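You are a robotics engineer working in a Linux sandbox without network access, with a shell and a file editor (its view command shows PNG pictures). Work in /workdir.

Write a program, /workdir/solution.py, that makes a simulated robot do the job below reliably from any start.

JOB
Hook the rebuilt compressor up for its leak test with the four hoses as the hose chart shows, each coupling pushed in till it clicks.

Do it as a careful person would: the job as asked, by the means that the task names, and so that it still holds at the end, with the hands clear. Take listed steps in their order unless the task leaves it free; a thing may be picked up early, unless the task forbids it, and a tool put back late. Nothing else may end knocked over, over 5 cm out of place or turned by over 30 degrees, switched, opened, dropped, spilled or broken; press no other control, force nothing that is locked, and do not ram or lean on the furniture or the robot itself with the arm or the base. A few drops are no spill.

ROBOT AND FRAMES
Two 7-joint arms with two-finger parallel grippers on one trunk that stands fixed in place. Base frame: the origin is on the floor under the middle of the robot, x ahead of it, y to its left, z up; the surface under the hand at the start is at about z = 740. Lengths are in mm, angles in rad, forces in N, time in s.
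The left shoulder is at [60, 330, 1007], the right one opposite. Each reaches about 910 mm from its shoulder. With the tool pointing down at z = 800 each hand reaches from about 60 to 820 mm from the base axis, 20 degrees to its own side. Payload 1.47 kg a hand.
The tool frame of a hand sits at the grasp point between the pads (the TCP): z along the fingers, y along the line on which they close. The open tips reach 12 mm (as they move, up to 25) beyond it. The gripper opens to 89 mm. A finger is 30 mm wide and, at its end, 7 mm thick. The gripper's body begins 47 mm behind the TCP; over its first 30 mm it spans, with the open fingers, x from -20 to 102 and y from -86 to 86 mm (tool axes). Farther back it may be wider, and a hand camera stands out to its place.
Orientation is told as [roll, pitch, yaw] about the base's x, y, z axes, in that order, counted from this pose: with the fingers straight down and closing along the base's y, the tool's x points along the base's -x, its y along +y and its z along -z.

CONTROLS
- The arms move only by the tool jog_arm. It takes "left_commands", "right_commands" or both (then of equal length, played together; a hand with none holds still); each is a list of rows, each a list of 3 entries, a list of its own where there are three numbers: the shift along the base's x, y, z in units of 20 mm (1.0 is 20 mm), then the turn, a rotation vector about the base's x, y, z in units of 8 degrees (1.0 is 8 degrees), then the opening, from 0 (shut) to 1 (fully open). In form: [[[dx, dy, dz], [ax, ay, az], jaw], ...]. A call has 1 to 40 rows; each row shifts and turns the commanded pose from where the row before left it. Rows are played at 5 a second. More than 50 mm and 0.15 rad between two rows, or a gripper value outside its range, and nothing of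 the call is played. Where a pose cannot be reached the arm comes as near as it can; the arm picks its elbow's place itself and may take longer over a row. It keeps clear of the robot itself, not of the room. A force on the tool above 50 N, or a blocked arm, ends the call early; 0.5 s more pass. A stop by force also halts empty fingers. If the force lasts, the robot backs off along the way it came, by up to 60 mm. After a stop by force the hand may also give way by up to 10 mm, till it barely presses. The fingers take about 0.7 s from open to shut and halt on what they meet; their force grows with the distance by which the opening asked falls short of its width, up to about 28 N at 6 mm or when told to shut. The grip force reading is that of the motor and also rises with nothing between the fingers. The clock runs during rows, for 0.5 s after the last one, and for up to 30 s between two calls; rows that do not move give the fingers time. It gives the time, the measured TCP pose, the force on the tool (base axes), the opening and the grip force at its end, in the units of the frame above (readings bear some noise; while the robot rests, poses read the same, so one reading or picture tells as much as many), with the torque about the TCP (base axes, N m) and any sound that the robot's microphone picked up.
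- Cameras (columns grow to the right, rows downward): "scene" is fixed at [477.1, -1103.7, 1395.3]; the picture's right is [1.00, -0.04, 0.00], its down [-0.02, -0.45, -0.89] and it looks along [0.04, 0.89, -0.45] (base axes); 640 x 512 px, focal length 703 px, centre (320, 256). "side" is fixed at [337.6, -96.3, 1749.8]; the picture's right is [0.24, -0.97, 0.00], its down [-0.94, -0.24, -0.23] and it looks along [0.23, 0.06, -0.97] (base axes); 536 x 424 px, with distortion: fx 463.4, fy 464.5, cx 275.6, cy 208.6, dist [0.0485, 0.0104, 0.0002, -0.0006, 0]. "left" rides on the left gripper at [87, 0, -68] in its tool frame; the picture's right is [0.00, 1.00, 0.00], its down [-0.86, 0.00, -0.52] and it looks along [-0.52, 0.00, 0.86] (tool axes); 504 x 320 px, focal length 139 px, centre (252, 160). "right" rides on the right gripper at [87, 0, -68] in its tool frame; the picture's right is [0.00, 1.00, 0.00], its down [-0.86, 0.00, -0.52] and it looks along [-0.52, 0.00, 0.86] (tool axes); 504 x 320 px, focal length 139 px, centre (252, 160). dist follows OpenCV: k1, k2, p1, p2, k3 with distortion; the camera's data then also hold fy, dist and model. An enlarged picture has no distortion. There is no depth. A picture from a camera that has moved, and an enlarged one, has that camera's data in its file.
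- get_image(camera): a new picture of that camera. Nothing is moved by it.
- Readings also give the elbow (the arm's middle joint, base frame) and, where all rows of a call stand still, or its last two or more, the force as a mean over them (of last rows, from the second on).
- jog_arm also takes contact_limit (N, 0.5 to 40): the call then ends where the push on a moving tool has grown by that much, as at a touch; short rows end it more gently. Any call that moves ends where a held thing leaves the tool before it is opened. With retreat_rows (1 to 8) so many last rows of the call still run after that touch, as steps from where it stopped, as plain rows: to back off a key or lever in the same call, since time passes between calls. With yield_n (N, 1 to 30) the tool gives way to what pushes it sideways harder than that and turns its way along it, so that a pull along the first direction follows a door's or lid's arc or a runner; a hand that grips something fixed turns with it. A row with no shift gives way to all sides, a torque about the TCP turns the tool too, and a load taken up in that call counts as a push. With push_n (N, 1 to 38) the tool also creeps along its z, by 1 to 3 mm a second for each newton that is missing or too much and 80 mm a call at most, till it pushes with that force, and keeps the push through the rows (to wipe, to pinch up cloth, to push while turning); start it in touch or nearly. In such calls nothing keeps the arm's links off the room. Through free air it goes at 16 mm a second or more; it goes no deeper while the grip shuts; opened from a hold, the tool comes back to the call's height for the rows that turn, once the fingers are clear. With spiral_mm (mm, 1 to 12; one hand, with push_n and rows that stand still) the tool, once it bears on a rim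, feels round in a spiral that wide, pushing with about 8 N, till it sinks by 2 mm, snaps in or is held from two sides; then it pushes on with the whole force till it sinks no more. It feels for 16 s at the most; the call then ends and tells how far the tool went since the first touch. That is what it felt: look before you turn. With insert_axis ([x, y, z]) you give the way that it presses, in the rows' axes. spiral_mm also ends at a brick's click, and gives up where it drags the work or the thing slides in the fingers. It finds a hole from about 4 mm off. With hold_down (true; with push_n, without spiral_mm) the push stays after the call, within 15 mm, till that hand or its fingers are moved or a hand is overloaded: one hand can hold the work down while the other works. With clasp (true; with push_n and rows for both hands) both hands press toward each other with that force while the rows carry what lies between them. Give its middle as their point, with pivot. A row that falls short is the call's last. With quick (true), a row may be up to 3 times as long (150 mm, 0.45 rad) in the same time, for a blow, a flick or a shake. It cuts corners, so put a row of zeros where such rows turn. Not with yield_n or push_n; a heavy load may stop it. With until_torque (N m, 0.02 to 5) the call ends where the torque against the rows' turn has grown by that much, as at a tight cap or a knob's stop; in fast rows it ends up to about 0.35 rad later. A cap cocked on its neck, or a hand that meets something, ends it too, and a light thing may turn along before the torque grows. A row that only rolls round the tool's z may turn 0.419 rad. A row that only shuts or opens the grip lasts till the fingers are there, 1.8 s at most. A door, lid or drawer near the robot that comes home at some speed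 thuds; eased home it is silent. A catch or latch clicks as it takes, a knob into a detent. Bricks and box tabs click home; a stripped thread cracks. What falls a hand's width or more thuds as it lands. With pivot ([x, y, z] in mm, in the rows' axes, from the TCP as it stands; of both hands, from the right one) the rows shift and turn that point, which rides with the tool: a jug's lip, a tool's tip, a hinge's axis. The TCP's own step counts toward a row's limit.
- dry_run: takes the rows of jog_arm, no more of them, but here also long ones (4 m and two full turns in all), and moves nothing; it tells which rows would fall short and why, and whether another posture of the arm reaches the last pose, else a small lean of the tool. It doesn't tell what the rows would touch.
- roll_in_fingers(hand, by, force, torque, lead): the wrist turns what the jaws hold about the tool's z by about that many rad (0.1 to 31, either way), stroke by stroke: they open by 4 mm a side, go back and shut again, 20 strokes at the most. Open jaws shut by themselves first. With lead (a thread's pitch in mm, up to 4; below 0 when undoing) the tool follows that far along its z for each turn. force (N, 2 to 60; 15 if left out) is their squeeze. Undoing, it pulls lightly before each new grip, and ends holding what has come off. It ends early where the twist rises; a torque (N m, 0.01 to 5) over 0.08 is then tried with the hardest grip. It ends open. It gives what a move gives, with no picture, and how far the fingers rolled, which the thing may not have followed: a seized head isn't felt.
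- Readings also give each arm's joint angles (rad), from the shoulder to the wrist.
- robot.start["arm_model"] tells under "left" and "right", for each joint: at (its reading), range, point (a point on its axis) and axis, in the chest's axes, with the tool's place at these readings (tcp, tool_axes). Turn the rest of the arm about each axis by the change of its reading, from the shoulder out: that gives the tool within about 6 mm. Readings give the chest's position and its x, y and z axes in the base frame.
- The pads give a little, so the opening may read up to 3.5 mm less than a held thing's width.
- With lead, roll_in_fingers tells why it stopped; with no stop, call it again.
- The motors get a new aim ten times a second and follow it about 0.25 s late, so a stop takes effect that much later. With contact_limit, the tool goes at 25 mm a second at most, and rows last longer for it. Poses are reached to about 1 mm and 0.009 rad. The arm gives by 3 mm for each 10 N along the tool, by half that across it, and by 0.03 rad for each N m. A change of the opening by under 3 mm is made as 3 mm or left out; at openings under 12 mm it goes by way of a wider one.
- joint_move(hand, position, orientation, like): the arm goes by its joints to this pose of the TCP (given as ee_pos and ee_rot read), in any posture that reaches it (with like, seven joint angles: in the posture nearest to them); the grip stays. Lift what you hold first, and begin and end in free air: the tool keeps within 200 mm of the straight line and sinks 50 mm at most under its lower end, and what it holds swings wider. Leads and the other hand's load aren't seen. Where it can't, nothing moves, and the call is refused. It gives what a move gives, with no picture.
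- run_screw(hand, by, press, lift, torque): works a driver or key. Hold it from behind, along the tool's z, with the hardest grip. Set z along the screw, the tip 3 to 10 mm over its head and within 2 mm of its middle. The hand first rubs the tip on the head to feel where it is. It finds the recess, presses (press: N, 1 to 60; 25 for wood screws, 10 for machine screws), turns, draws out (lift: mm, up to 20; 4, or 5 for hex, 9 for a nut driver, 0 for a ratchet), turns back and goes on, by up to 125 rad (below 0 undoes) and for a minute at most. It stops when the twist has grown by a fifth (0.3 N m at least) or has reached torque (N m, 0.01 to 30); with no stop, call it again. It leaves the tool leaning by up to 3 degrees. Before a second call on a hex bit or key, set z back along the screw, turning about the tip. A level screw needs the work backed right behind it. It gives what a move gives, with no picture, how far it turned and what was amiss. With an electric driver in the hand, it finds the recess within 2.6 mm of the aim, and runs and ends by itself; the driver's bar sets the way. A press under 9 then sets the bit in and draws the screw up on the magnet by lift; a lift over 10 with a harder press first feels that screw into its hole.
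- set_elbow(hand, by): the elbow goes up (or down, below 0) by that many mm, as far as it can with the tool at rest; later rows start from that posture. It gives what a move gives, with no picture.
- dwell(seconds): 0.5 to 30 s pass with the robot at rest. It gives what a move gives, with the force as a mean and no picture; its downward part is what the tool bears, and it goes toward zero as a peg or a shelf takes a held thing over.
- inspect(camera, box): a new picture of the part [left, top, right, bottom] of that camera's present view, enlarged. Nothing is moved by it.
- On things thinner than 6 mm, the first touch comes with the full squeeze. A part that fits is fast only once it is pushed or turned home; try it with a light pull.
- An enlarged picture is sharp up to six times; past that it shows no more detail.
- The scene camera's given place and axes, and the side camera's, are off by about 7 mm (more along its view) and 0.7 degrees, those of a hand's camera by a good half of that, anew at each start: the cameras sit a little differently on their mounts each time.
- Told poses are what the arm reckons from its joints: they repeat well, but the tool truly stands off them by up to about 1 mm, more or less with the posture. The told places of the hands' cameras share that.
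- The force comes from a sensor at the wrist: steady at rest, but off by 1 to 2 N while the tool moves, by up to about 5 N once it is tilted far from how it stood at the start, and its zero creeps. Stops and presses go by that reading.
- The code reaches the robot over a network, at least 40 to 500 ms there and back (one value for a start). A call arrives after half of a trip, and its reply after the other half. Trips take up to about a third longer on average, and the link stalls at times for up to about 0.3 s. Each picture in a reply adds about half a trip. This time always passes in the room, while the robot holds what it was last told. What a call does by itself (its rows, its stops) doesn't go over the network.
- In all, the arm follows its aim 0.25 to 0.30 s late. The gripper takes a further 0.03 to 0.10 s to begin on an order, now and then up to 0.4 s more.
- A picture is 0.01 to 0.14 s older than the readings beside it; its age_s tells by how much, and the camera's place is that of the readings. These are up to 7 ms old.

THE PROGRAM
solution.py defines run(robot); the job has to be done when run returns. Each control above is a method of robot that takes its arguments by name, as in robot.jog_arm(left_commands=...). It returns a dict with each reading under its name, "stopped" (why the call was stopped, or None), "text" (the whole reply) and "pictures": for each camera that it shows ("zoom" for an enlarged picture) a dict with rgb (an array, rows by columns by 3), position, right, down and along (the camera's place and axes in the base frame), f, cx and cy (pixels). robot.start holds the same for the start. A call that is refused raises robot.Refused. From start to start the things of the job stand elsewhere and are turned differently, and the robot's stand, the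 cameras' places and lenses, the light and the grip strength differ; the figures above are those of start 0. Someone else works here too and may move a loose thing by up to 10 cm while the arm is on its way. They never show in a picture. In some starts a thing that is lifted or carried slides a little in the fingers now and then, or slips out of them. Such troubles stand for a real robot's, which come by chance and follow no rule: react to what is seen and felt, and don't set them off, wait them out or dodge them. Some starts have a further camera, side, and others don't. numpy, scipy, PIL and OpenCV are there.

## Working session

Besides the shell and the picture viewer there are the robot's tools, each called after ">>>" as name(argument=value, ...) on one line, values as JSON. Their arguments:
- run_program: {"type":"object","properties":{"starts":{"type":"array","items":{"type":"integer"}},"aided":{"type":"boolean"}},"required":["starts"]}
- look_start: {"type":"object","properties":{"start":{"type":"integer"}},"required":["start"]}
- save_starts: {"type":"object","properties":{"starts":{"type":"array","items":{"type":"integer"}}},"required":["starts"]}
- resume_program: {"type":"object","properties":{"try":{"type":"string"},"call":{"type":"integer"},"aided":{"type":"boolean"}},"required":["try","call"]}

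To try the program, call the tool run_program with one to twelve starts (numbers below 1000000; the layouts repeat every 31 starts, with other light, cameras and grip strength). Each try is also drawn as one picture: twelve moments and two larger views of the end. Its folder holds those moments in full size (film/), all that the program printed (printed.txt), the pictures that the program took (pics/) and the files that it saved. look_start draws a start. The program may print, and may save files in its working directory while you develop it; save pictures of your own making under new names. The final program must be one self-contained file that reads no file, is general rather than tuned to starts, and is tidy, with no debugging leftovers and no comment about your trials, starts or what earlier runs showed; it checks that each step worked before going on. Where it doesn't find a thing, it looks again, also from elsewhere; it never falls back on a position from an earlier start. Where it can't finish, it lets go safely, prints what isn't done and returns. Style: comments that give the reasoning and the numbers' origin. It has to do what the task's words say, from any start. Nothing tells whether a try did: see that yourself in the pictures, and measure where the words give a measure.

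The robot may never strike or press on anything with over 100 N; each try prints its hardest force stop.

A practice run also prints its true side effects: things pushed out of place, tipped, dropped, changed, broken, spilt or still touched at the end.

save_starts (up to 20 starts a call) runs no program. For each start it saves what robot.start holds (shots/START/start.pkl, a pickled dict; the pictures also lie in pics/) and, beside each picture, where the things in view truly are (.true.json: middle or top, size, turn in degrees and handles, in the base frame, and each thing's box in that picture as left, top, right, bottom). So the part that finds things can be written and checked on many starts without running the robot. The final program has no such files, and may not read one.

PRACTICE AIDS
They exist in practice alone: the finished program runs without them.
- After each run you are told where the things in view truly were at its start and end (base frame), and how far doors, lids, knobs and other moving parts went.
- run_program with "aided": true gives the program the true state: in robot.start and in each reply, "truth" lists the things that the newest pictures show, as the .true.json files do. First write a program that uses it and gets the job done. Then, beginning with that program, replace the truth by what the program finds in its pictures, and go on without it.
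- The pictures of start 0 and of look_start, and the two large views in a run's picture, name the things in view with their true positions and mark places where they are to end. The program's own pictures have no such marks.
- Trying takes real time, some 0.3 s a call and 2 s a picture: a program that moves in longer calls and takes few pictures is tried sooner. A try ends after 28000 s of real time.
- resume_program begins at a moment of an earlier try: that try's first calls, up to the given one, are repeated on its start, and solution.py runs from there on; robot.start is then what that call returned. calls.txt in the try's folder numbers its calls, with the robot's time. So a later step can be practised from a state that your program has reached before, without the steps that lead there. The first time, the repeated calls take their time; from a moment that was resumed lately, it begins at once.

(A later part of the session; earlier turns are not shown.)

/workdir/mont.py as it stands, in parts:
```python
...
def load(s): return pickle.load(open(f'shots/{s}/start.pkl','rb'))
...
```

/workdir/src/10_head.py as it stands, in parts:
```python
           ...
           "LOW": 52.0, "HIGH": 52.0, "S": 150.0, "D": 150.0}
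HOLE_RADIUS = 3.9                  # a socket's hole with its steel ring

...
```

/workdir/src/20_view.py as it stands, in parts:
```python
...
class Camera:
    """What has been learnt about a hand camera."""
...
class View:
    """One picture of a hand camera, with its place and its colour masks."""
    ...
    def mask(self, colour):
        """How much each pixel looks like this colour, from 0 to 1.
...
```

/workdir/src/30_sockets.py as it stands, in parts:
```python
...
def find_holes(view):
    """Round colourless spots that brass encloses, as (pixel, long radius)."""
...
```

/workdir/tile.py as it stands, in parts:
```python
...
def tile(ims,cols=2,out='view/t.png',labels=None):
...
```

```bash
cd /workdir && cat base.py && echo ======= && cat lib.py && echo ====== && cat t_sock.py && echo ===== && cat tile.py && echo ==== && cat solution.py && nproc && free -g
```

```text
import numpy as np, pickle, time
from scipy.spatial.transform import Rotation as Rot
R0=np.diag([-1.,1,-1])
def rv(v): return Rot.from_rotvec(v).as_matrix()
def logm(R): return Rot.from_matrix(R).as_rotvec()
def unit(v): v=np.asarray(v,float); return v/np.linalg.norm(v)
def frame(z,x):
    z=unit(z); x=unit(np.asarray(x,float)-z*np.dot(x,z)); return np.column_stack([x,np.cross(z,x),z])
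class Bot:
    def __init__(s,robot):
        s.r=robot; s.last=robot.start; s.jaw={'left':1.,'right':1.}; s.log=[]
    def pose(s,h):
        return np.array(s.last[h+'_ee_pos'],float), Rot.from_euler('xyz',s.last[h+'_ee_rot']).as_matrix()@R0
    def call(s,name,**k):
        t=time.time()
        r=getattr(s.r,name)(**k)
        if 'left_ee_pos' in r: s.last=r
        s.log.append((name,k,r))
        return r
    def rows(s,h,p,R,jaw=None,step=30,ang=0.12,n=None):
        p0,Rc=s.pose(h)
        if jaw is not None: s.jaw[h]=jaw
        d=np.asarray(p)-p0; w=logm(R@Rc.T)
        n=n or int(max(1,np.ceil(np.linalg.norm(d)/step),np.ceil(np.linalg.norm(w)/ang)))
        return [[list(d/n/20),list(w/n/np.radians(8)),s.jaw[h]] for _ in range(n)]
    def move(s,h,p,R,jaw=None,step=30,ang=0.12,**k):
        rows=s.rows(h,p,R,jaw,step,ang)
        for i in range(0,len(rows),40):
            r=s.call('jog_arm',**{h+'_commands':rows[i:i+40]},**k)
        q,Rq=s.pose(h)
        print('move',h,np.round(p,1),'err',np.round(q-p,1),np.round(logm(Rq@R.T),3),'stopped',(r['stopped'] or '')[:60],'F',r[h+'_ft_force'],'t',r['clock'],list(r.get('pictures',{})))
        return r
    def save(s,name='log.pkl'):
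        pickle.dump([('start',{},s.r.start)]+s.log,open(name,'wb'))
def project(pic,P):
    d=np.asarray(P,float)-pic['position']
    z=d@pic['along']
    return np.stack([pic['cx']+pic['f']*(d@pic['right'])/z, pic['cy']+pic['f']*(d@pic['down'])/z],-1)
def ray(pic,uv):
    uv=np.asarray(uv,float)
    d=pic['along']+((uv[...,0:1]-pic['cx'])/pic['f'])*pic['right']+((uv[...,1:2]-pic['cy'])/pic['f'])*pic['down']
    return d/np.linalg.norm(d,axis=-1,keepdims=True)
def onz(pic,uv,z):
    d=ray(pic,uv); return pic['position']+d*((z-pic['position'][2])/d[...,2:3])
CAMP=np.array([87.,0,-68]); CAMR=np.array([[0,1,0],[-0.8564,0,-0.5163],[-0.5163,0,0.8564]])
def handcam(p,R):
    A=CAMR@R.T
    return dict(position=p+R@CAMP,right=A[0],down=A[1],along=A[2],f=138.8,cx=252.,cy=160.)
def zoom_at(b,cam,P,k):
    if cam in('left','right'): pic=handcam(*b.pose(cam)); W,H=504,320
    else:
        if not hasattr(b,'fixed'): b.fixed={}
        if cam not in b.fixed: b.fixed[cam]=b.call('get_image',camera=cam)['pictures'][cam]
        pic=b.fixed[cam]; H,W=pic['rgb'].shape[:2]
    u,v=project(pic,P); w,h=W/k,H/k
    l=int(round(np.clip(u-w/2,0,W-w))); t=int(round(np.clip(v-h/2,0,H-h)))
    return b.call('inspect',camera=cam,box=[l,t,int(round(l+w)),int(round(t+h))])['pictures']['zoom']
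UP=np.array([0,0,1.])
def couplings(truth,col):
    out=[]
    hose=[t for t in truth if t['name']==col+' hose']
    for t in truth:
        if t['name']==col+' coupling':
            c=np.array(t['centre']); E=np.array(hose[0]['corners']); e=E[np.linalg.norm(E-c,axis=1).argmin()]
            out.append((c,unit(c-e)))
    return sorted(out,key=lambda q:-q[0][1])
def show(r,h,tag=''):
    print(tag,r['clock'],r[h+'_ee_pos'],r[h+'_ee_rot'],'F',r[h+'_ft_force'],'M',r[h+'_moment'],'w',r[h+'_grip_width'],'g',r[h+'_grasp_force'])
    ex=[l for l in r['text'].split('\n') if not l.startswith(('left_','right_','chest','clock')) and 'joints allow' not in l]
    if ex: print('    ',ex)
def tr(b,col):
    r=b.call('get_image',camera='side' if 'side' in b.r.start['pictures'] else 'scene')
    r=b.call('get_image',camera='scene')
    print('   truth',[(t['centre'],t['tilt'],t['yaw']) for t in r['truth'] if t['name']==col+' coupling'])
=======
import glob
exec(''.join(open(f).read() for f in sorted(glob.glob('/workdir/src/[0-9]*.py'))))
import pickle,time
np.set_printoptions(suppress=True,precision=2,linewidth=170)
======
from lib import *
out={}
for f in sorted(glob.glob('runs/011_start*/views.pkl')):
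    D=pickle.load(open(f,'rb')); t=time.time()
    cams={'left':Camera(),'right':Camera()}
    V=[View(v['pic'],cams[v['hand']]) for v in D['views'] if v['tag']!='zoom']
    S=locate_sockets(V,list(cams.values()))
    G=group_holes(V,2.0); e=[np.linalg.norm(v.project(p)[0]-px) for p,s in G for v,px in s]
    print(f[9:16],[len(s) for p,s in G],'rms %.2f t %.1f'%(np.sqrt(np.mean(np.square(e))),time.time()-t),'missing',[n for n in SOCKETS if n not in S])
    if 'GAS' in S: print('   ',S['GAS'].round(1),' '.join(n+str((S[n]-S['GAS']).round(1)) for n in SOCKETS if n in S and n!='GAS'))
    out[f]=(S,{h:c.mount for h,c in cams.items()})
pickle.dump(out,open('cal011.pkl','wb'))
=====
import sys,cv2,numpy as np
def tile(ims,cols=2,out='view/t.png',labels=None):
    H=max(i.shape[0] for i in ims); W=max(i.shape[1] for i in ims)
    rows=(len(ims)+cols-1)//cols
    M=np.zeros((H*rows,W*cols,3),np.uint8)
    for k,i in enumerate(ims):
        i=i.copy()
        if labels: cv2.putText(i,str(labels[k]),(4,16),0,0.5,(255,0,255),1,cv2.LINE_AA)
        M[(k//cols)*H:(k//cols)*H+i.shape[0],(k%cols)*W:(k%cols)*W+i.shape[1]]=i
    cv2.imwrite(out,M)
if __name__=='__main__':
    cols=int(sys.argv[1]); fs=sys.argv[2:]
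    tile([cv2.imread(f) for f in fs],cols,labels=[f.split('/')[-1] for f in fs])
====
import numpy as np, pickle, time
from scipy.spatial.transform import Rotation as Rot
R0=np.diag([-1.,1,-1])
def rv(v): return Rot.from_rotvec(v).as_matrix()
def logm(R): return Rot.from_matrix(R).as_rotvec()
def unit(v): v=np.asarray(v,float); return v/np.linalg.norm(v)
def frame(z,x):
    z=unit(z); x=unit(np.asarray(x,float)-z*np.dot(x,z)); return np.column_stack([x,np.cross(z,x),z])
class Bot:
    def __init__(s,robot):
        s.r=robot; s.last=robot.start; s.jaw={'left':1.,'right':1.}; s.log=[]
    def pose(s,h):
        return np.array(s.last[h+'_ee_pos'],float), Rot.from_euler('xyz',s.last[h+'_ee_rot']).as_matrix()@R0
    def call(s,name,**k):
        t=time.time()
        r=getattr(s.r,name)(**k)
        if 'left_ee_pos' in r: s.last=r
        s.log.append((name,k,r))
        return r
    def rows(s,h,p,R,jaw=None,step=30,ang=0.12,n=None):
        p0,Rc=s.pose(h)
        if jaw is not None: s.jaw[h]=jaw
        d=np.asarray(p)-p0; w=logm(R@Rc.T)
        n=n or int(max(1,np.ceil(np.linalg.norm(d)/step),np.ceil(np.linalg.norm(w)/ang)))
        return [[list(d/n/20),list(w/n/np.radians(8)),s.jaw[h]] for _ in range(n)]
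    def move(s,h,p,R,jaw=None,step=30,ang=0.12,**k):
        rows=s.rows(h,p,R,jaw,step,ang)
        for i in range(0,len(rows),40):
            r=s.call('jog_arm',**{h+'_commands':rows[i:i+40]},**k)
        q,Rq=s.pose(h)
        print('move',h,np.round(p,1),'err',np.round(q-p,1),np.round(logm(Rq@R.T),3),'stopped',(r['stopped'] or '')[:60],'F',r[h+'_ft_force'],'t',r['clock'],list(r.get('pictures',{})))
        return r
    def save(s,name='log.pkl'):
        pickle.dump([('start',{},s.r.start)]+s.log,open(name,'wb'))
def project(pic,P):
    d=np.asarray(P,float)-pic['position']
    z=d@pic['along']
    return np.stack([pic['cx']+pic['f']*(d@pic['right'])/z, pic['cy']+pic['f']*(d@pic['down'])/z],-1)
def ray(pic,uv):
    uv=np.asarray(uv,float)
    d=pic['along']+((uv[...,0:1]-pic['cx'])/pic['f'])*pic['right']+((uv[...,1:2]-pic['cy'])/pic['f'])*pic['down']
    return d/np.linalg.norm(d,axis=-1,keepdims=True)
def onz(pic,uv,z):
    d=ray(pic,uv); return pic['position']+d*((z-pic['position'][2])/d[...,2:3])
CAMP=np.array([87.,0,-68]); CAMR=np.array([[0,1,0],[-0.8564,0,-0.5163],[-0.5163,0,0.8564]])
def handcam(p,R):
    A=CAMR@R.T
    return dict(position=p+R@CAMP,right=A[0],down=A[1],along=A[2],f=138.8,cx=252.,cy=160.)
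def zoom_at(b,cam,P,k):
    if cam in('left','right'): pic=handcam(*b.pose(cam)); W,H=504,320
    else:
        if not hasattr(b,'fixed'): b.fixed={}
        if cam not in b.fixed: b.fixed[cam]=b.call('get_image',camera=cam)['pictures'][cam]
        pic=b.fixed[cam]; H,W=pic['rgb'].shape[:2]
    u,v=project(pic,P); w,h=W/k,H/k
    l=int(round(np.clip(u-w/2,0,W-w))); t=int(round(np.clip(v-h/2,0,H-h)))
    return b.call('inspect',camera=cam,box=[l,t,int(round(l+w)),int(round(t+h))])['pictures']['zoom']
UP=np.array([0,0,1.])
def couplings(truth,col):
    out=[]
    hose=[t for t in truth if t['name']==col+' hose']
    for t in truth:
        if t['name']==col+' coupling':
            c=np.array(t['centre']); E=np.array(hose[0]['corners']); e=E[np.linalg.norm(E-c,axis=1).argmin()]
            out.append((c,unit(c-e)))
    return sorted(out,key=lambda q:-q[0][1])
def show(r,h,tag=''):
    print(tag,r['clock'],r[h+'_ee_pos'],r[h+'_ee_rot'],'F',r[h+'_ft_force'],'M',r[h+'_moment'],'w',r[h+'_grip_width'],'g',r[h+'_grasp_force'])
    ex=[l for l in r['text'].split('\n') if not l.startswith(('left_','right_','chest','clock')) and 'joints allow' not in l]
    if ex: print('    ',ex)
def tr(b,col):
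    r=b.call('get_image',camera='side' if 'side' in b.r.start['pictures'] else 'scene')
    r=b.call('get_image',camera='scene')
    print('   truth',[(t['centre'],t['tilt'],t['yaw']) for t in r['truth'] if t['name']==col+' coupling'])
def Rlook(beta,yaw=0):
    t=np.radians(beta); return rv([0,0,np.radians(yaw)])@frame([np.sin(t),0,-np.cos(t)],[np.cos(t),0,np.sin(t)])
def run(robot):
    import io,contextlib
    b=Bot(robot); out=[]; T={}
    def note(r):
        for t in r.get('truth',[]):
            if t['name'].split()[-1] in('coupling','hose'): T[t['name'],tuple(t['centre'])]=t
    note(robot.start)
    def mv(h,p,R):
        with contextlib.redirect_stdout(io.StringIO()): r=b.move(h,p,R,step=45,ang=0.14)
        q,Rq=b.pose(h)
        if np.linalg.norm(q-p)>3 or r['stopped'] or 'leant' in r['text']: print('short',h,p,q)
    def look(h,cam,R,tag,tgt=None,k=2):
        mv(h,np.array(cam)-R@CAMP,R); r=b.call('dwell',seconds=0.5)
        pic=b.call('inspect',camera=h,box=[126,25,378,185])['pictures']['zoom'] if tgt is None else zoom_at(b,h,tgt,k)
        out.append(dict(tag=tag,hand=h,pic=pic,q=r[h+'_joint angles'],pose=b.pose(h)))
        if tag=='survey':
            for t in T.values():
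                if 'coupling' in t['name'] and (t['centre'][1]>50)==(h=='left'):
                    out.append(dict(tag='zoom',hand=h,pic=zoom_at(b,h,t['centre'],5),thing=t))
    for h,s in (('left',1),('right',-1)):
        b.call('joint_move',hand=h,position=[430,400*s,1080],orientation=list(Rot.from_matrix(Rlook(10)@R0.T).as_euler('xyz')),like=[-0.05,-0.49,-0.12,2.22,-0.03,1.23,-0.16])
    for h,s in (('left',1),('right',-1)):
        look(h,[560,20+340*s,1120],Rlook(15),'survey')
        look(h,[560,20+115*s,1120],Rlook(15),'survey')
        if s>0: look(h,[670,250,1100],Rlook(25),'top',[700,250,830],2.2)
        else: look(h,[670,-270,1140],Rlook(25),'top',[700,-270,890],2.2)
        look(h,[670,20,1060],Rlook(25),'top',[700,20,792],2.2)
        look(h,[640,20-60*s,1040],Rlook(10,-70*s),'yaw',[700,20+20*s,792],2.2)
        look(h,[520,20+30*s,1020],Rlook(65),'ins',[700,20+30*s,792],2.2)
        mv(h,np.array([430,20+30*s,1060.]),Rlook(40))
        mv(h,np.array([430,400*s,1080.]),Rlook(10))
    pickle.dump(dict(views=out,truth=list(T.values())),open('views.pkl','wb'))
2
               total        used        free      shared  buff/cache   available
Mem:               3           0           3           0           0           3
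Swap:              0           0           0
```

```bash
cd /workdir && cat > t_dbg.py <<'E'
from lib import *
from tile import tile
import sys
f='runs/011_start%s/views.pkl'%sys.argv[1]
D=pickle.load(open(f,'rb'))
cams={'left':Camera(),'right':Camera()}
ims=[];lab=[]
for v in D['views']:
    if v['tag']=='zoom': continue
    V=View(v['pic'],cams[v['hand']])
    H=find_holes(V)
    print(v['tag'],v['hand'],[(p.round(0),round(r,1)) for p,r in H])
    if v['tag']=='survey': continue
    im=v['pic']['rgb'][...,::-1].copy()
    for p,r in H: cv2.circle(im,tuple(int(x) for x in p),int(r+8),(255,0,255),1)
    m=(V.mask('brass')*255).astype(np.uint8)
    if v['hand']=='left': ims+= [im,np.dstack([m]*3)]; lab+=[v['tag']]*2
tile(ims,2,labels=lab)
E
python3 t_dbg.py 0
```

```text
survey left [(array([338.,  55.]), np.float64(7.4)), (array([445.,  70.]), np.float64(6.7)), (array([200., 220.]), np.float64(6.0))]
survey left [(array([76., 54.]), np.float64(7.7)), (array([215.,  70.]), np.float64(6.5)), (array([308.,  77.]), np.float64(6.3)), (array([356.,  77.]), np.float64(6.2)), (array([405.,  77.]), np.float64(6.3)), (array([453.,  77.]), np.float64(6.3)), (array([ 23., 221.]), np.float64(6.9))]
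top left [(array([209., 191.]), np.float64(6.7)), (array([422., 190.]), np.float64(5.9)), (array([471., 189.]), np.float64(5.8)), (array([334., 190.]), np.float64(6.2))]
top left [(array([357., 190.]), np.float64(6.6)), (array([244., 191.]), np.float64(6.5)), (array([300., 191.]), np.float64(6.5)), (array([ 68., 192.]), np.float64(6.8)), (array([188., 192.]), np.float64(6.6))]
yaw left [(array([322.,  28.]), np.float64(8.7)), (array([302.,  97.]), np.float64(7.6)), (array([285., 156.]), np.float64(7.0)), (array([270., 208.]), np.float64(6.4))]
ins left [(array([112., 172.]), np.float64(6.8)), (array([222., 184.]), np.float64(6.1)), (array([277., 184.]), np.float64(6.1)), (array([331., 184.]), np.float64(6.2)), (array([385., 184.]), np.float64(6.5))]
survey right [(array([15., 65.]), np.float64(7.0))]
survey right [(array([92., 69.]), np.float64(6.4)), (array([141.,  69.]), np.float64(6.5)), (array([189.,  69.]), np.float64(6.5)), (array([238.,  69.]), np.float64(6.4))]
top right [(array([264., 186.]), np.float64(7.2)), (array([323., 186.]), np.float64(7.2)), (array([ 37., 188.]), np.float64(5.3)), (array([ 82., 188.]), np.float64(5.3))]
top right [(array([ 72., 183.]), np.float64(7.5)), (array([194., 184.]), np.float64(7.1)), (array([252., 184.]), np.float64(7.0)), (array([309., 184.]), np.float64(6.8)), (array([367., 184.]), np.float64(6.8))]
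yaw right [(array([202.,  72.]), np.float64(8.6)), (array([220., 136.]), np.float64(7.7)), (array([235., 192.]), np.float64(6.9)), (array([248., 241.]), np.float64(6.4))]
ins right [(array([ 48., 164.]), np.float64(7.2)), (array([164., 177.]), np.float64(6.3)), (array([220., 178.]), np.float64(6.4)), (array([275., 178.]), np.float64(6.4)), (array([331., 178.]), np.float64(6.6))]
```

View /workdir/view/t.png

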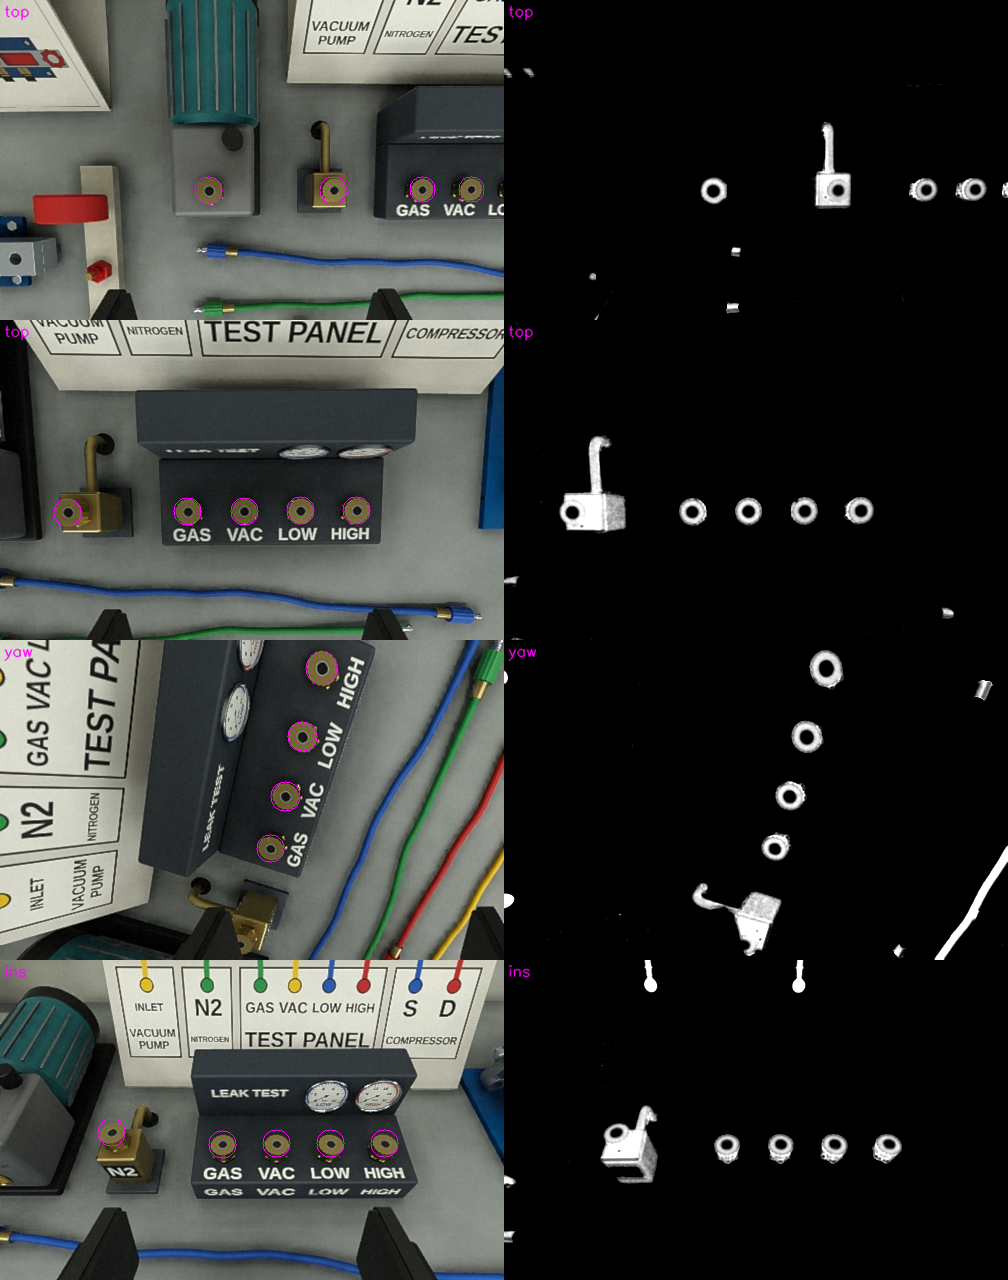

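```bash
cd /workdir && sed -i 's/^HOLE_RADIUS = 3.9 /HOLE_RADIUS = 5.8 /' src/10_head.py && python3 t_sock.py
```

```text
start0/ [10, 9, 9, 9, 7, 3] rms 0.51 t 1.2 missing ['S', 'D']
    [674.4  75.  791.5] INLET[ -0.1 209.8  52.3] N2[ 0.2 94.8 18.9] VAC[ -0.1 -50.1   0.1] LOW[  -0.2 -100.1    0.4] HIGH[  -0.3 -150.     0.5]
start1/ [9, 9, 9, 9, 7, 3] rms 0.37 t 1.1 missing ['S', 'D']
    [675.   75.4 793.1] INLET[ -0.1 210.1  51.7] N2[ 0.  95.1 18.8] VAC[  0.  -49.9   0.1] LOW[ -0.  -99.8   0.2] HIGH[  -0.  -149.8    0.4]
start10 [10, 9, 9, 9, 7, 3, 2, 2] rms 0.42 t 1.2 missing []
    [675.3  76.1 792.9] INLET[  0.1 210.   51.4] N2[ 0.  95.2 19. ] VAC[  0.1 -50.    0. ] LOW[  0.  -99.9   0.1] HIGH[   0.2 -150.    -0. ] S[   0.4 -351.4   98.3] D[   0.5 -399.3   98. ]
start14 [10, 9, 9, 8, 8, 4] rms 0.66 t 1.2 missing ['S', 'D']
    [675.6  25.6 793. ] INLET[ -0.4 209.9  51.6] N2[-0.2 95.  19. ] VAC[  0.1 -49.9  -0.3] LOW[  0.2 -99.9  -0.5] HIGH[   0.4 -149.9   -0.6]
start2/ [9, 9, 9, 8, 3, 2] rms 0.19 t 0.9 missing ['S', 'D']
    [674.4 175.  792.7] INLET[  0.  209.7  52.2] N2[ 0.1 94.9 18.7] VAC[ -0.  -50.   -0.1] LOW[   0.  -100.    -0.2] HIGH[   0.  -150.1   -0.1]
start27 [9, 9, 9, 9, 4, 3, 2, 2] rms 0.34 t 1.0 missing []
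    [674.4 125.6 792.2] INLET[  0.  209.8  52.3] N2[-0.2 95.1 19.5] VAC[  0.  -50.1  -0.1] LOW[   0.1 -100.1   -0.1] HIGH[   0.1 -150.2    0. ] S[  -0.  -350.9   98.5] D[  -0.  -399.    98.6]
start29 [9, 9, 9, 8, 8, 4] rms 0.36 t 1.1 missing ['S', 'D']
    [675.8  24.9 792.4] INLET[  0.1 210.   51.6] N2[ 0.  95.  18.9] VAC[ -0.  -50.    0.1] LOW[  0.  -99.9   0.1] HIGH[   0.1 -150.     0.1]
start3/ [9, 9, 9, 7, 3, 3, 3, 2] rms 0.30 t 1.1 missing []
    [675.  174.6 792.6] INLET[ -0.5 209.7  52.1] N2[-0.2 94.9 19.3] VAC[  0.1 -50.    0.2] LOW[  0.1 -99.9   0.1] HIGH[   0.2 -149.9    0.2] S[   0.4 -351.    97.9] D[   0.4 -399.    97.7]
start4/ [9, 9, 9, 9, 5, 3, 3, 2] rms 0.27 t 1.1 missing []
    [675.5 126.  791.8] INLET[  0.1 209.9  51.3] N2[ 0.  94.9 18.8] VAC[ -0.1 -50.1   0.2] LOW[  -0.  -100.1    0.1] HIGH[  -0.1 -150.1    0.3] S[   0.5 -351.4   98.2] D[   0.5 -399.4   98.1]
start6/ [10, 9, 9, 9, 7, 3, 2, 2] rms 0.55 t 1.3 missing []
    [675.2  75.2 791.8] INLET[ -0.6 210.   52.4] N2[-0.4 95.  19.1] VAC[  0.1 -50.    0.1] LOW[   0.3 -100.    -0.2] HIGH[   0.4 -150.1   -0.5] S[  -0.1 -351.9   97.8] D[   0.2 -400.    97.4]
start7/ [9, 9, 9, 7, 2] rms 0.58 t 0.8 missing ['INLET', 'S', 'D']
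    [724.4 175.1 793. ] N2[ 0.2 95.3 18. ] VAC[  0.  -49.9   0. ] LOW[  0.  -99.9   0.2] HIGH[   0.  -149.8    0.3]
start8/ [7, 7, 6, 5, 2] rms 0.30 t 0.5 missing ['INLET', 'S', 'D']
    [725.1 173.9 792.9] N2[ 0.1 95.1 18.6] VAC[ -0.2 -50.   -0.1] LOW[ -0.2 -99.7  -0.2] HIGH[  -0.4 -149.7   -0.2]
```

```bash
cd /workdir && ls runs | head -40 | tr '\n' ' ' && echo && for r in 008 009; do echo == $r; cut -c1-210 runs/${r}_start0/printed.txt | head -48; done
```

```text
002_start1 004_start0 005_start0 006_start0 007_start0 008_start0 009_start0 010_start29 010_start6 010_start8 011_start0 011_start1 011_start10 011_start14 011_start2 011_start27 011_start29 011_start3 011_start4 011_start6 011_start7 011_start8 
== 008
0 50.4 [651.2, 285.2, 868.7] [-0.001, 1.335, -3.136] F [-5.1, 2.2, 19.1] M [0.2, -0.31, 0.29] w 16.5 g 28.2
1 51.7 [651.3, 285.1, 868.2] [0.003, 1.339, -3.133] F [-5.6, 1.5, 20.6] M [0.18, -0.35, 0.27] w 16.5 g 27.9
2 53.0 [651.1, 285.2, 867.8] [0.003, 1.342, -3.133] F [-6.5, 1.9, 23.5] M [0.19, -0.34, 0.27] w 16.5 g 28.2
3 54.4 [651.1, 285.2, 864.3] [-0.009, 1.341, 3.138] F [-5.3, 1.5, 21.7] M [0.27, -0.34, 0.26] w 16.5 g 28.1
     ['heard: snap']
4 55.7 [651.1, 285.2, 864.3] [-0.014, 1.342, 3.135] F [-6.5, 1.6, 23.9] M [0.29, -0.3, 0.29] w 16.5 g 27.5
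5 57.0 [651.0, 285.2, 864.2] [-0.009, 1.346, 3.138] F [-7.5, 2.1, 27.0] M [0.28, -0.3, 0.3] w 16.5 g 28.8
6 58.3 [650.9, 285.2, 864.1] [-0.005, 1.349, -3.14] F [-8.5, 2.4, 30.0] M [0.24, -0.39, 0.28] w 16.5 g 27.9
7 59.6 [650.8, 285.3, 864.0] [-0.002, 1.354, -3.138] F [-9.3, 2.6, 33.4] M [0.21, -0.43, 0.27] w 16.5 g 28.6
8 60.9 [650.7, 285.3, 863.9] [-0.002, 1.36, -3.138] F [-10.1, 3.0, 36.3] M [0.24, -0.48, 0.26] w 16.5 g 28.0
9 62.3 [650.6, 285.2, 863.8] [-0.002, 1.365, -3.138] F [-10.9, 3.1, 39.2] M [0.25, -0.54, 0.29] w 16.5 g 28.1
10 63.6 [650.9, 284.9, 863.6] [-0.004, 1.366, -3.138] F [-11.7, 3.5, 42.6] M [0.22, -0.5, 0.25] w 16.5 g 27.7
   truth [([486.0, -50.0, 757.0], 53, 134.0), ([674.0, 285.0, 856.0], 2, -180.0)]
0 66.1 [650.9, 284.9, 863.7] [-0.002, 1.365, -3.136] F [-10.1, 3.0, 37.7] M [0.22, -0.59, 0.27] w 16.5 g 27.9
1 67.4 [651.1, 284.9, 863.8] [-0.003, 1.36, -3.138] F [-8.8, 2.9, 33.4] M [0.2, -0.51, 0.19] w 16.5 g 27.7
2 68.7 [651.2, 284.9, 864.0] [-0.005, 1.351, -3.14] F [-6.6, 2.0, 28.6] M [0.16, -0.53, 0.18] w 16.5 g 27.9
3 70.0 [651.4, 284.9, 864.1] [-0.007, 1.347, 3.142] F [-6.4, 2.1, 25.2] M [0.26, -0.41, 0.21] w 16.5 g 27.9
4 71.3 [651.2, 285.0, 864.4] [-0.008, 1.34, 3.14] F [-4.4, 1.5, 20.6] M [0.16, -0.32, 0.12] w 16.5 g 28.3
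5 72.6 [651.4, 285.0, 864.5] [-0.009, 1.333, 3.14] F [-3.7, 0.5, 16.5] M [0.27, -0.3, 0.33] w 16.5 g 27.7
6 73.9 [651.6, 285.0, 864.7] [-0.007, 1.327, 3.139] F [-2.3, 0.2, 12.3] M [0.26, -0.27, 0.32] w 16.5 g 28.2
7 75.2 [651.7, 285.1, 864.8] [-0.005, 1.322, 3.142] F [1.5, -0.6, 7.2] M [0.26, -0.25, 0.32] w 16.5 g 27.5
8 76.6 [651.8, 285.1, 864.7] [-0.004, 1.316, -3.141] F [3.2, -1.3, 2.5] M [0.24, -0.16, 0.29] w 16.5 g 27.8
9 77.9 [652.0, 285.1, 864.9] [0.0, 1.309, -3.138] F [4.9, -2.2, -2.2] M [0.22, -0.12, 0.29] w 16.5 g 27.9
open 79.8 [652.0, 285.1, 864.9] [-0.005, 1.309, 3.138] F [1.0, -1.9, -0.1] M [0.06, 0.03, 0.22] w 31.4 g 0.1
move left [594.  285.  880.4] err [-1.1 -0.   2.1] [-0.001  0.     0.   ] stopped  F [1.1, -1.6, -0.2] t 81.0 []
   truth [([491.0, -52.0, 756.0], 55, 136.0), ([675.0, 285.0, 856.0], 1, -180.0)]
   truth [([491.0, -52.0, 756.0], 55, 136.0), ([675.0, 285.0, 856.0], 1, -180.0)]
== 009
[0, 1] [ 0.1  0.7 -0.1] -> [652.0, 285.7, 875.4] [1.0, -3.5, -1.1] True
[0, 1.5] [-0.6  1.9  0.9] -> [651.8, 285.5, 874.2] [1.3, -3.8, -0.4] True
[0, 2] [0.5 2.2 0.3] -> [652.0, 285.6, 875.8] [1.0, -3.7, -0.2] True
[0, 3] [ 0.1  3.3 -1. ] -> [652.2, 287.9, 877.3] [1.2, -1.5, -0.1] True
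[1.5, 0] [ 2.5 -0.5  0. ] -> [653.7, 284.8, 877.2] [-0.7, -1.6, 0.1] True
[2.5, 0] [2.5 0.6 0. ] -> [654.2, 285.1, 877.5] [1.3, -1.6, 0.1] True
[-1.5, 0] [-1.2  0.  -0.1] -> [651.5, 285.4, 874.4] [1.4, -1.5, -0.3] True
[-2.5, 0] [-3.2 -0.5  0.2] -> [648.8, 285.4, 877.3] [1.2, -1.7, -0.1] True
 75.8 [649.8, 285.5, 862.2] [0.082, 1.508, -3.058] F [-1.5, -1.5, 1.9] M [0.05, -0.02, 0.25] w 16.5 g 28.1
     ['the left tool went since the first touch: [-4.4, 3.1, -15.0]', 'stopped in row 5 (left hand): it sank and bears again, or is held from two sides; the commanded pose is now the measured one']
{'stopped': 'stopped in row 5 (left hand): it sank and bears again, or is held from two sides; the commanded pose is now the measured one', 'clock': 75.8, "left joints allow a turn about the tool's z of": [2.79
 77.5 [649.8, 285.5, 862.2] [0.079, 1.506, -3.061] F [-2.3, -1.4, 2.2] M [0.06, 0.01, 0.24] w 16.5 g 27.7
   truth [([490.0, -51.0, 757.0], 52, 138.0), ([674.0, 285.0, 860.0], 3, 180.0)]
 79.7 [649.8, 285.5, 861.4] [0.166, 1.537, -2.97] F [-3.1, -1.3, 3.0] M [0.04, 0.01, 0.2] w 16.5 g 27.7
     ['the left forearm leant on something, up to 34 N', 'hardest press of base, trunk or arm so far: 31 N', 'stops so far: 1', 'stopped in row 5 (left hand): the arm was blocked (forearm on something outside);
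 81.4 [649.8, 285.5, 861.4] [0.154, 1.538, -2.983] F [-2.5, -1.5, 2.5] M [0.04, 0.0, 0.23] w 16.5 g 28.0
     ['hardest press of base, trunk or arm so far: 31 N', 'stops so far: 1']
   truth [([490.0, -51.0, 757.0], 52, 138.0), ([674.0, 285.0, 860.0], 3, 180.0)]
```

```bash
cd /workdir && cat kin.py && python3 - <<'E'
import pickle
D=pickle.load(open('runs/011_start0/views.pkl','rb'))
for t in D['truth'][:4]: print(t)
E
```

```text
from base import *
class Arm:
    def __init__(s,start,h):
        m=start['arm_model'][h]; C=np.array(start['chest axes']).T; o=np.array(start['chest position'])
        s.q0=np.array(m['at']); s.lim=np.array(m['range'])
        s.pts=np.array(m['point'])@C.T+o; s.ax=np.array(m['axis'])@C.T; s.ax/=np.linalg.norm(s.ax,axis=1)[:,None]
        s.tcp=C@m['tcp']+o; s.R=C@np.array(m['tool_axes']).T
    def fk(s,q):
        R=np.eye(3); t=np.zeros(3); P=[];A=[]
        for p,a,d in zip(s.pts,s.ax,q-s.q0):
            P.append(R@p+t); A.append(R@a)
            K=np.array([[0,-a[2],a[1]],[a[2],0,-a[0]],[-a[1],a[0],0]]); Q=np.eye(3)+np.sin(d)*K+(1-np.cos(d))*K@K
            t=t+R@(p-Q@p); R=R@Q
        return R@s.tcp+t,R@s.R,np.array(P),np.array(A)
    def ik(s,p,R,q,n=60):
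        q=np.array(q,float)
        for i in range(n):
            x,Q,P,A=s.fk(q); e=np.r_[(p-x)/300,logm(R@Q.T)]
            if np.abs(e).max()<1e-4: return q
            J=np.vstack([np.cross(A,x-P).T/300,A.T])
            dq=J.T@np.linalg.solve(J@J.T+1e-3*np.eye(6),e); dq*=min(1,0.4/np.abs(dq).max())
            q=np.clip(q+dq,s.lim[:,0],s.lim[:,1])
        return None
if __name__=='__main__':
    np.set_printoptions(suppress=True,precision=2,linewidth=170)
    st=pickle.load(open('shots/0/start.pkl','rb'))
    A=Arm(st,'left')
    x,R,P,_=A.fk(np.array([2.51,-1.004,-2.241,2.323,0.148,-1.311,-0.752])); print(x,'\n',R,'\n',P)
    rng=np.random.default_rng(0)
    for S,yaw,th in (([675,-25,792],0,20),([675,-25,792],-25,20),([675,170,811],0,20),([675,170,811],-20,20)):
        t=np.radians(th); R=rv([0,0,np.radians(yaw)])@frame([np.cos(t),0,-np.sin(t)],UP); p=np.array(S)+[0,0,14]-R@[0,0,21]
        sols=[A.ik(p,R,rng.uniform(A.lim[:,0],A.lim[:,1])) for i in range(150)]
        sols=[q for q in sols if q is not None]
        out=[]
        for q in sols:
            P=A.fk(q)[2]
            if P[3,2]>950: out.append(np.r_[q,P[3],P[4]])
        out=np.array(out); out=out[np.lexsort((out[:,8],out[:,5]>0))]
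        print(S,yaw,th,len(sols)); print(out[::max(1,len(out)//9)])
{'name': 'green hose', 'centre': [541.0, 84.0, 745.0], 'corners': [[534.0, 274.0, 748.0], [548.0, -106.0, 748.0], [548.0, -106.0, 748.0], [534.0, 274.0, 748.0]], 'top_z': 748.0}
{'name': 'green coupling', 'centre': [549.0, -128.0, 748.0], 'size': [16.0, 16.0, 49.0], 'yaw': 16.0, 'tilt': 90, 'foot_top_z': [740.0, 756.0]}
{'name': 'green coupling', 'centre': [534.0, 297.0, 748.0], 'size': [16.0, 16.0, 49.0], 'yaw': -164.0, 'tilt': 90, 'foot_top_z': [740.0, 756.0]}
{'name': 'yellow hose', 'centre': [446.0, -28.0, 745.0], 'corners': [[432.0, -272.0, 748.0], [432.0, -272.0, 748.0], [460.0, 217.0, 748.0], [460.0, 217.0, 748.0]], 'top_z': 748.0}
```

```bash
cd /workdir && cat > t_show.py <<'E'
from lib import *
from tile import tile
import sys
ims=[];lab=[]
for s in sys.argv[2:]:
    D=pickle.load(open('runs/011_start%s/views.pkl'%s,'rb'))
    for v in D['views']:
        if v['tag']==sys.argv[1]: ims.append(v['pic']['rgb'][...,::-1].copy()); lab.append(s+v['hand'])
tile(ims[:12],4 if len(ims)>8 else 2,labels=lab)
E
python3 t_show.py survey 1 7
```

```text
(no output)
```

View /workdir/view/t.png

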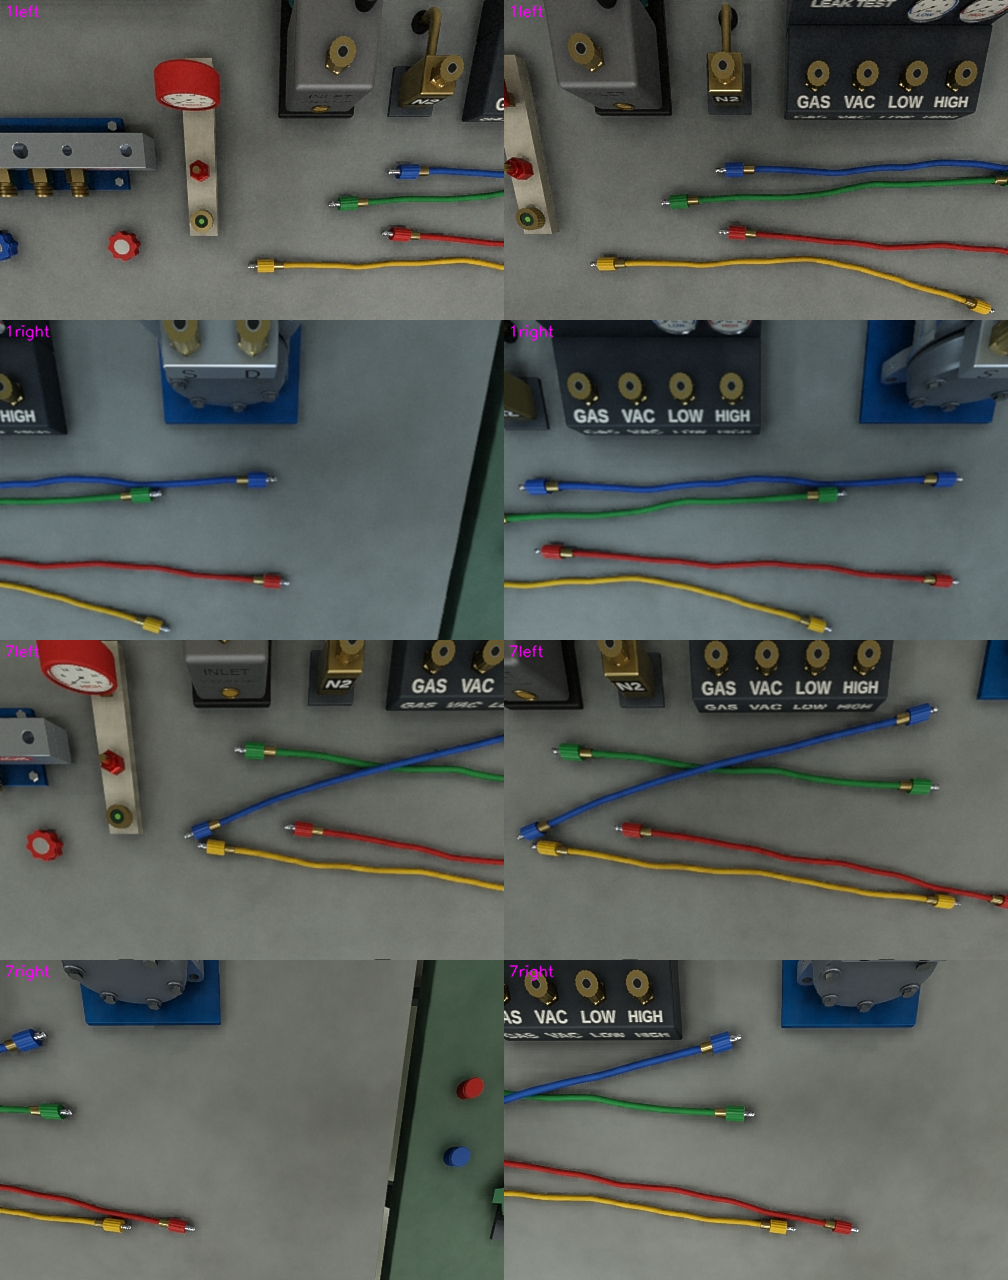

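```bash
cd /workdir && python3 - <<'E'
import pickle,numpy as np
from tile import tile
L=pickle.load(open('runs/006_start0/log.pkl','rb'))
ims=[];lab=[]
for i,(n,k,r) in enumerate(L):
    if n=='inspect':
        ims.append(r['pictures']['zoom']['rgb'][...,::-1].copy()); lab.append(str(i)+k['camera']+str(k['box']))
print(lab)
import cv2
tile([cv2.resize(i,(504,int(504*i.shape[0]/i.shape[1]))) for i in ims[:9]],3,labels=lab)
for s in range(0,31,3):
    st=pickle.load(open('shots/%d/start.pkl'%s,'rb')); p=st['pictures']
    print(s,np.round(p['scene']['position']),round(p['scene']['f']),'side' in p, round(p['left']['f'],1),p['left']['rgb'].shape)
E
```

```text
['3left[169, 86, 337, 193]', '7left[189, 152, 315, 232]', '9left[201, 160, 302, 224]', '10scene[233, 201, 340, 286]', '22left[189, 152, 315, 232]', '23scene[334, 130, 441, 215]', '25left[189, 137, 315, 217]', '26scene[334, 130, 441, 215]']
0 [  477. -1104.  1395.] 703 True 138.8 (320, 504, 3)
3 [ 166.  863. 1103.] 623 True 138.8 (320, 504, 3)
6 [  13. -702. 1077.] 700 True 138.8 (320, 504, 3)
9 [  30.  641. 1100.] 703 True 138.8 (320, 504, 3)
12 [  58. -681. 1122.] 630 True 138.8 (320, 504, 3)
15 [  50. -735. 1082.] 630 True 138.8 (320, 504, 3)
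18 [   4. -685. 1177.] 703 True 138.8 (320, 504, 3)
21 [ -10.  695. 1137.] 703 True 138.8 (320, 504, 3)
24 [ 288.  728. 1221.] 553 True 138.8 (320, 504, 3)
27 [  16. -592. 1160.] 658 True 138.8 (320, 504, 3)
30 [ 388. -827. 1253.] 558 True 138.8 (320, 504, 3)
```

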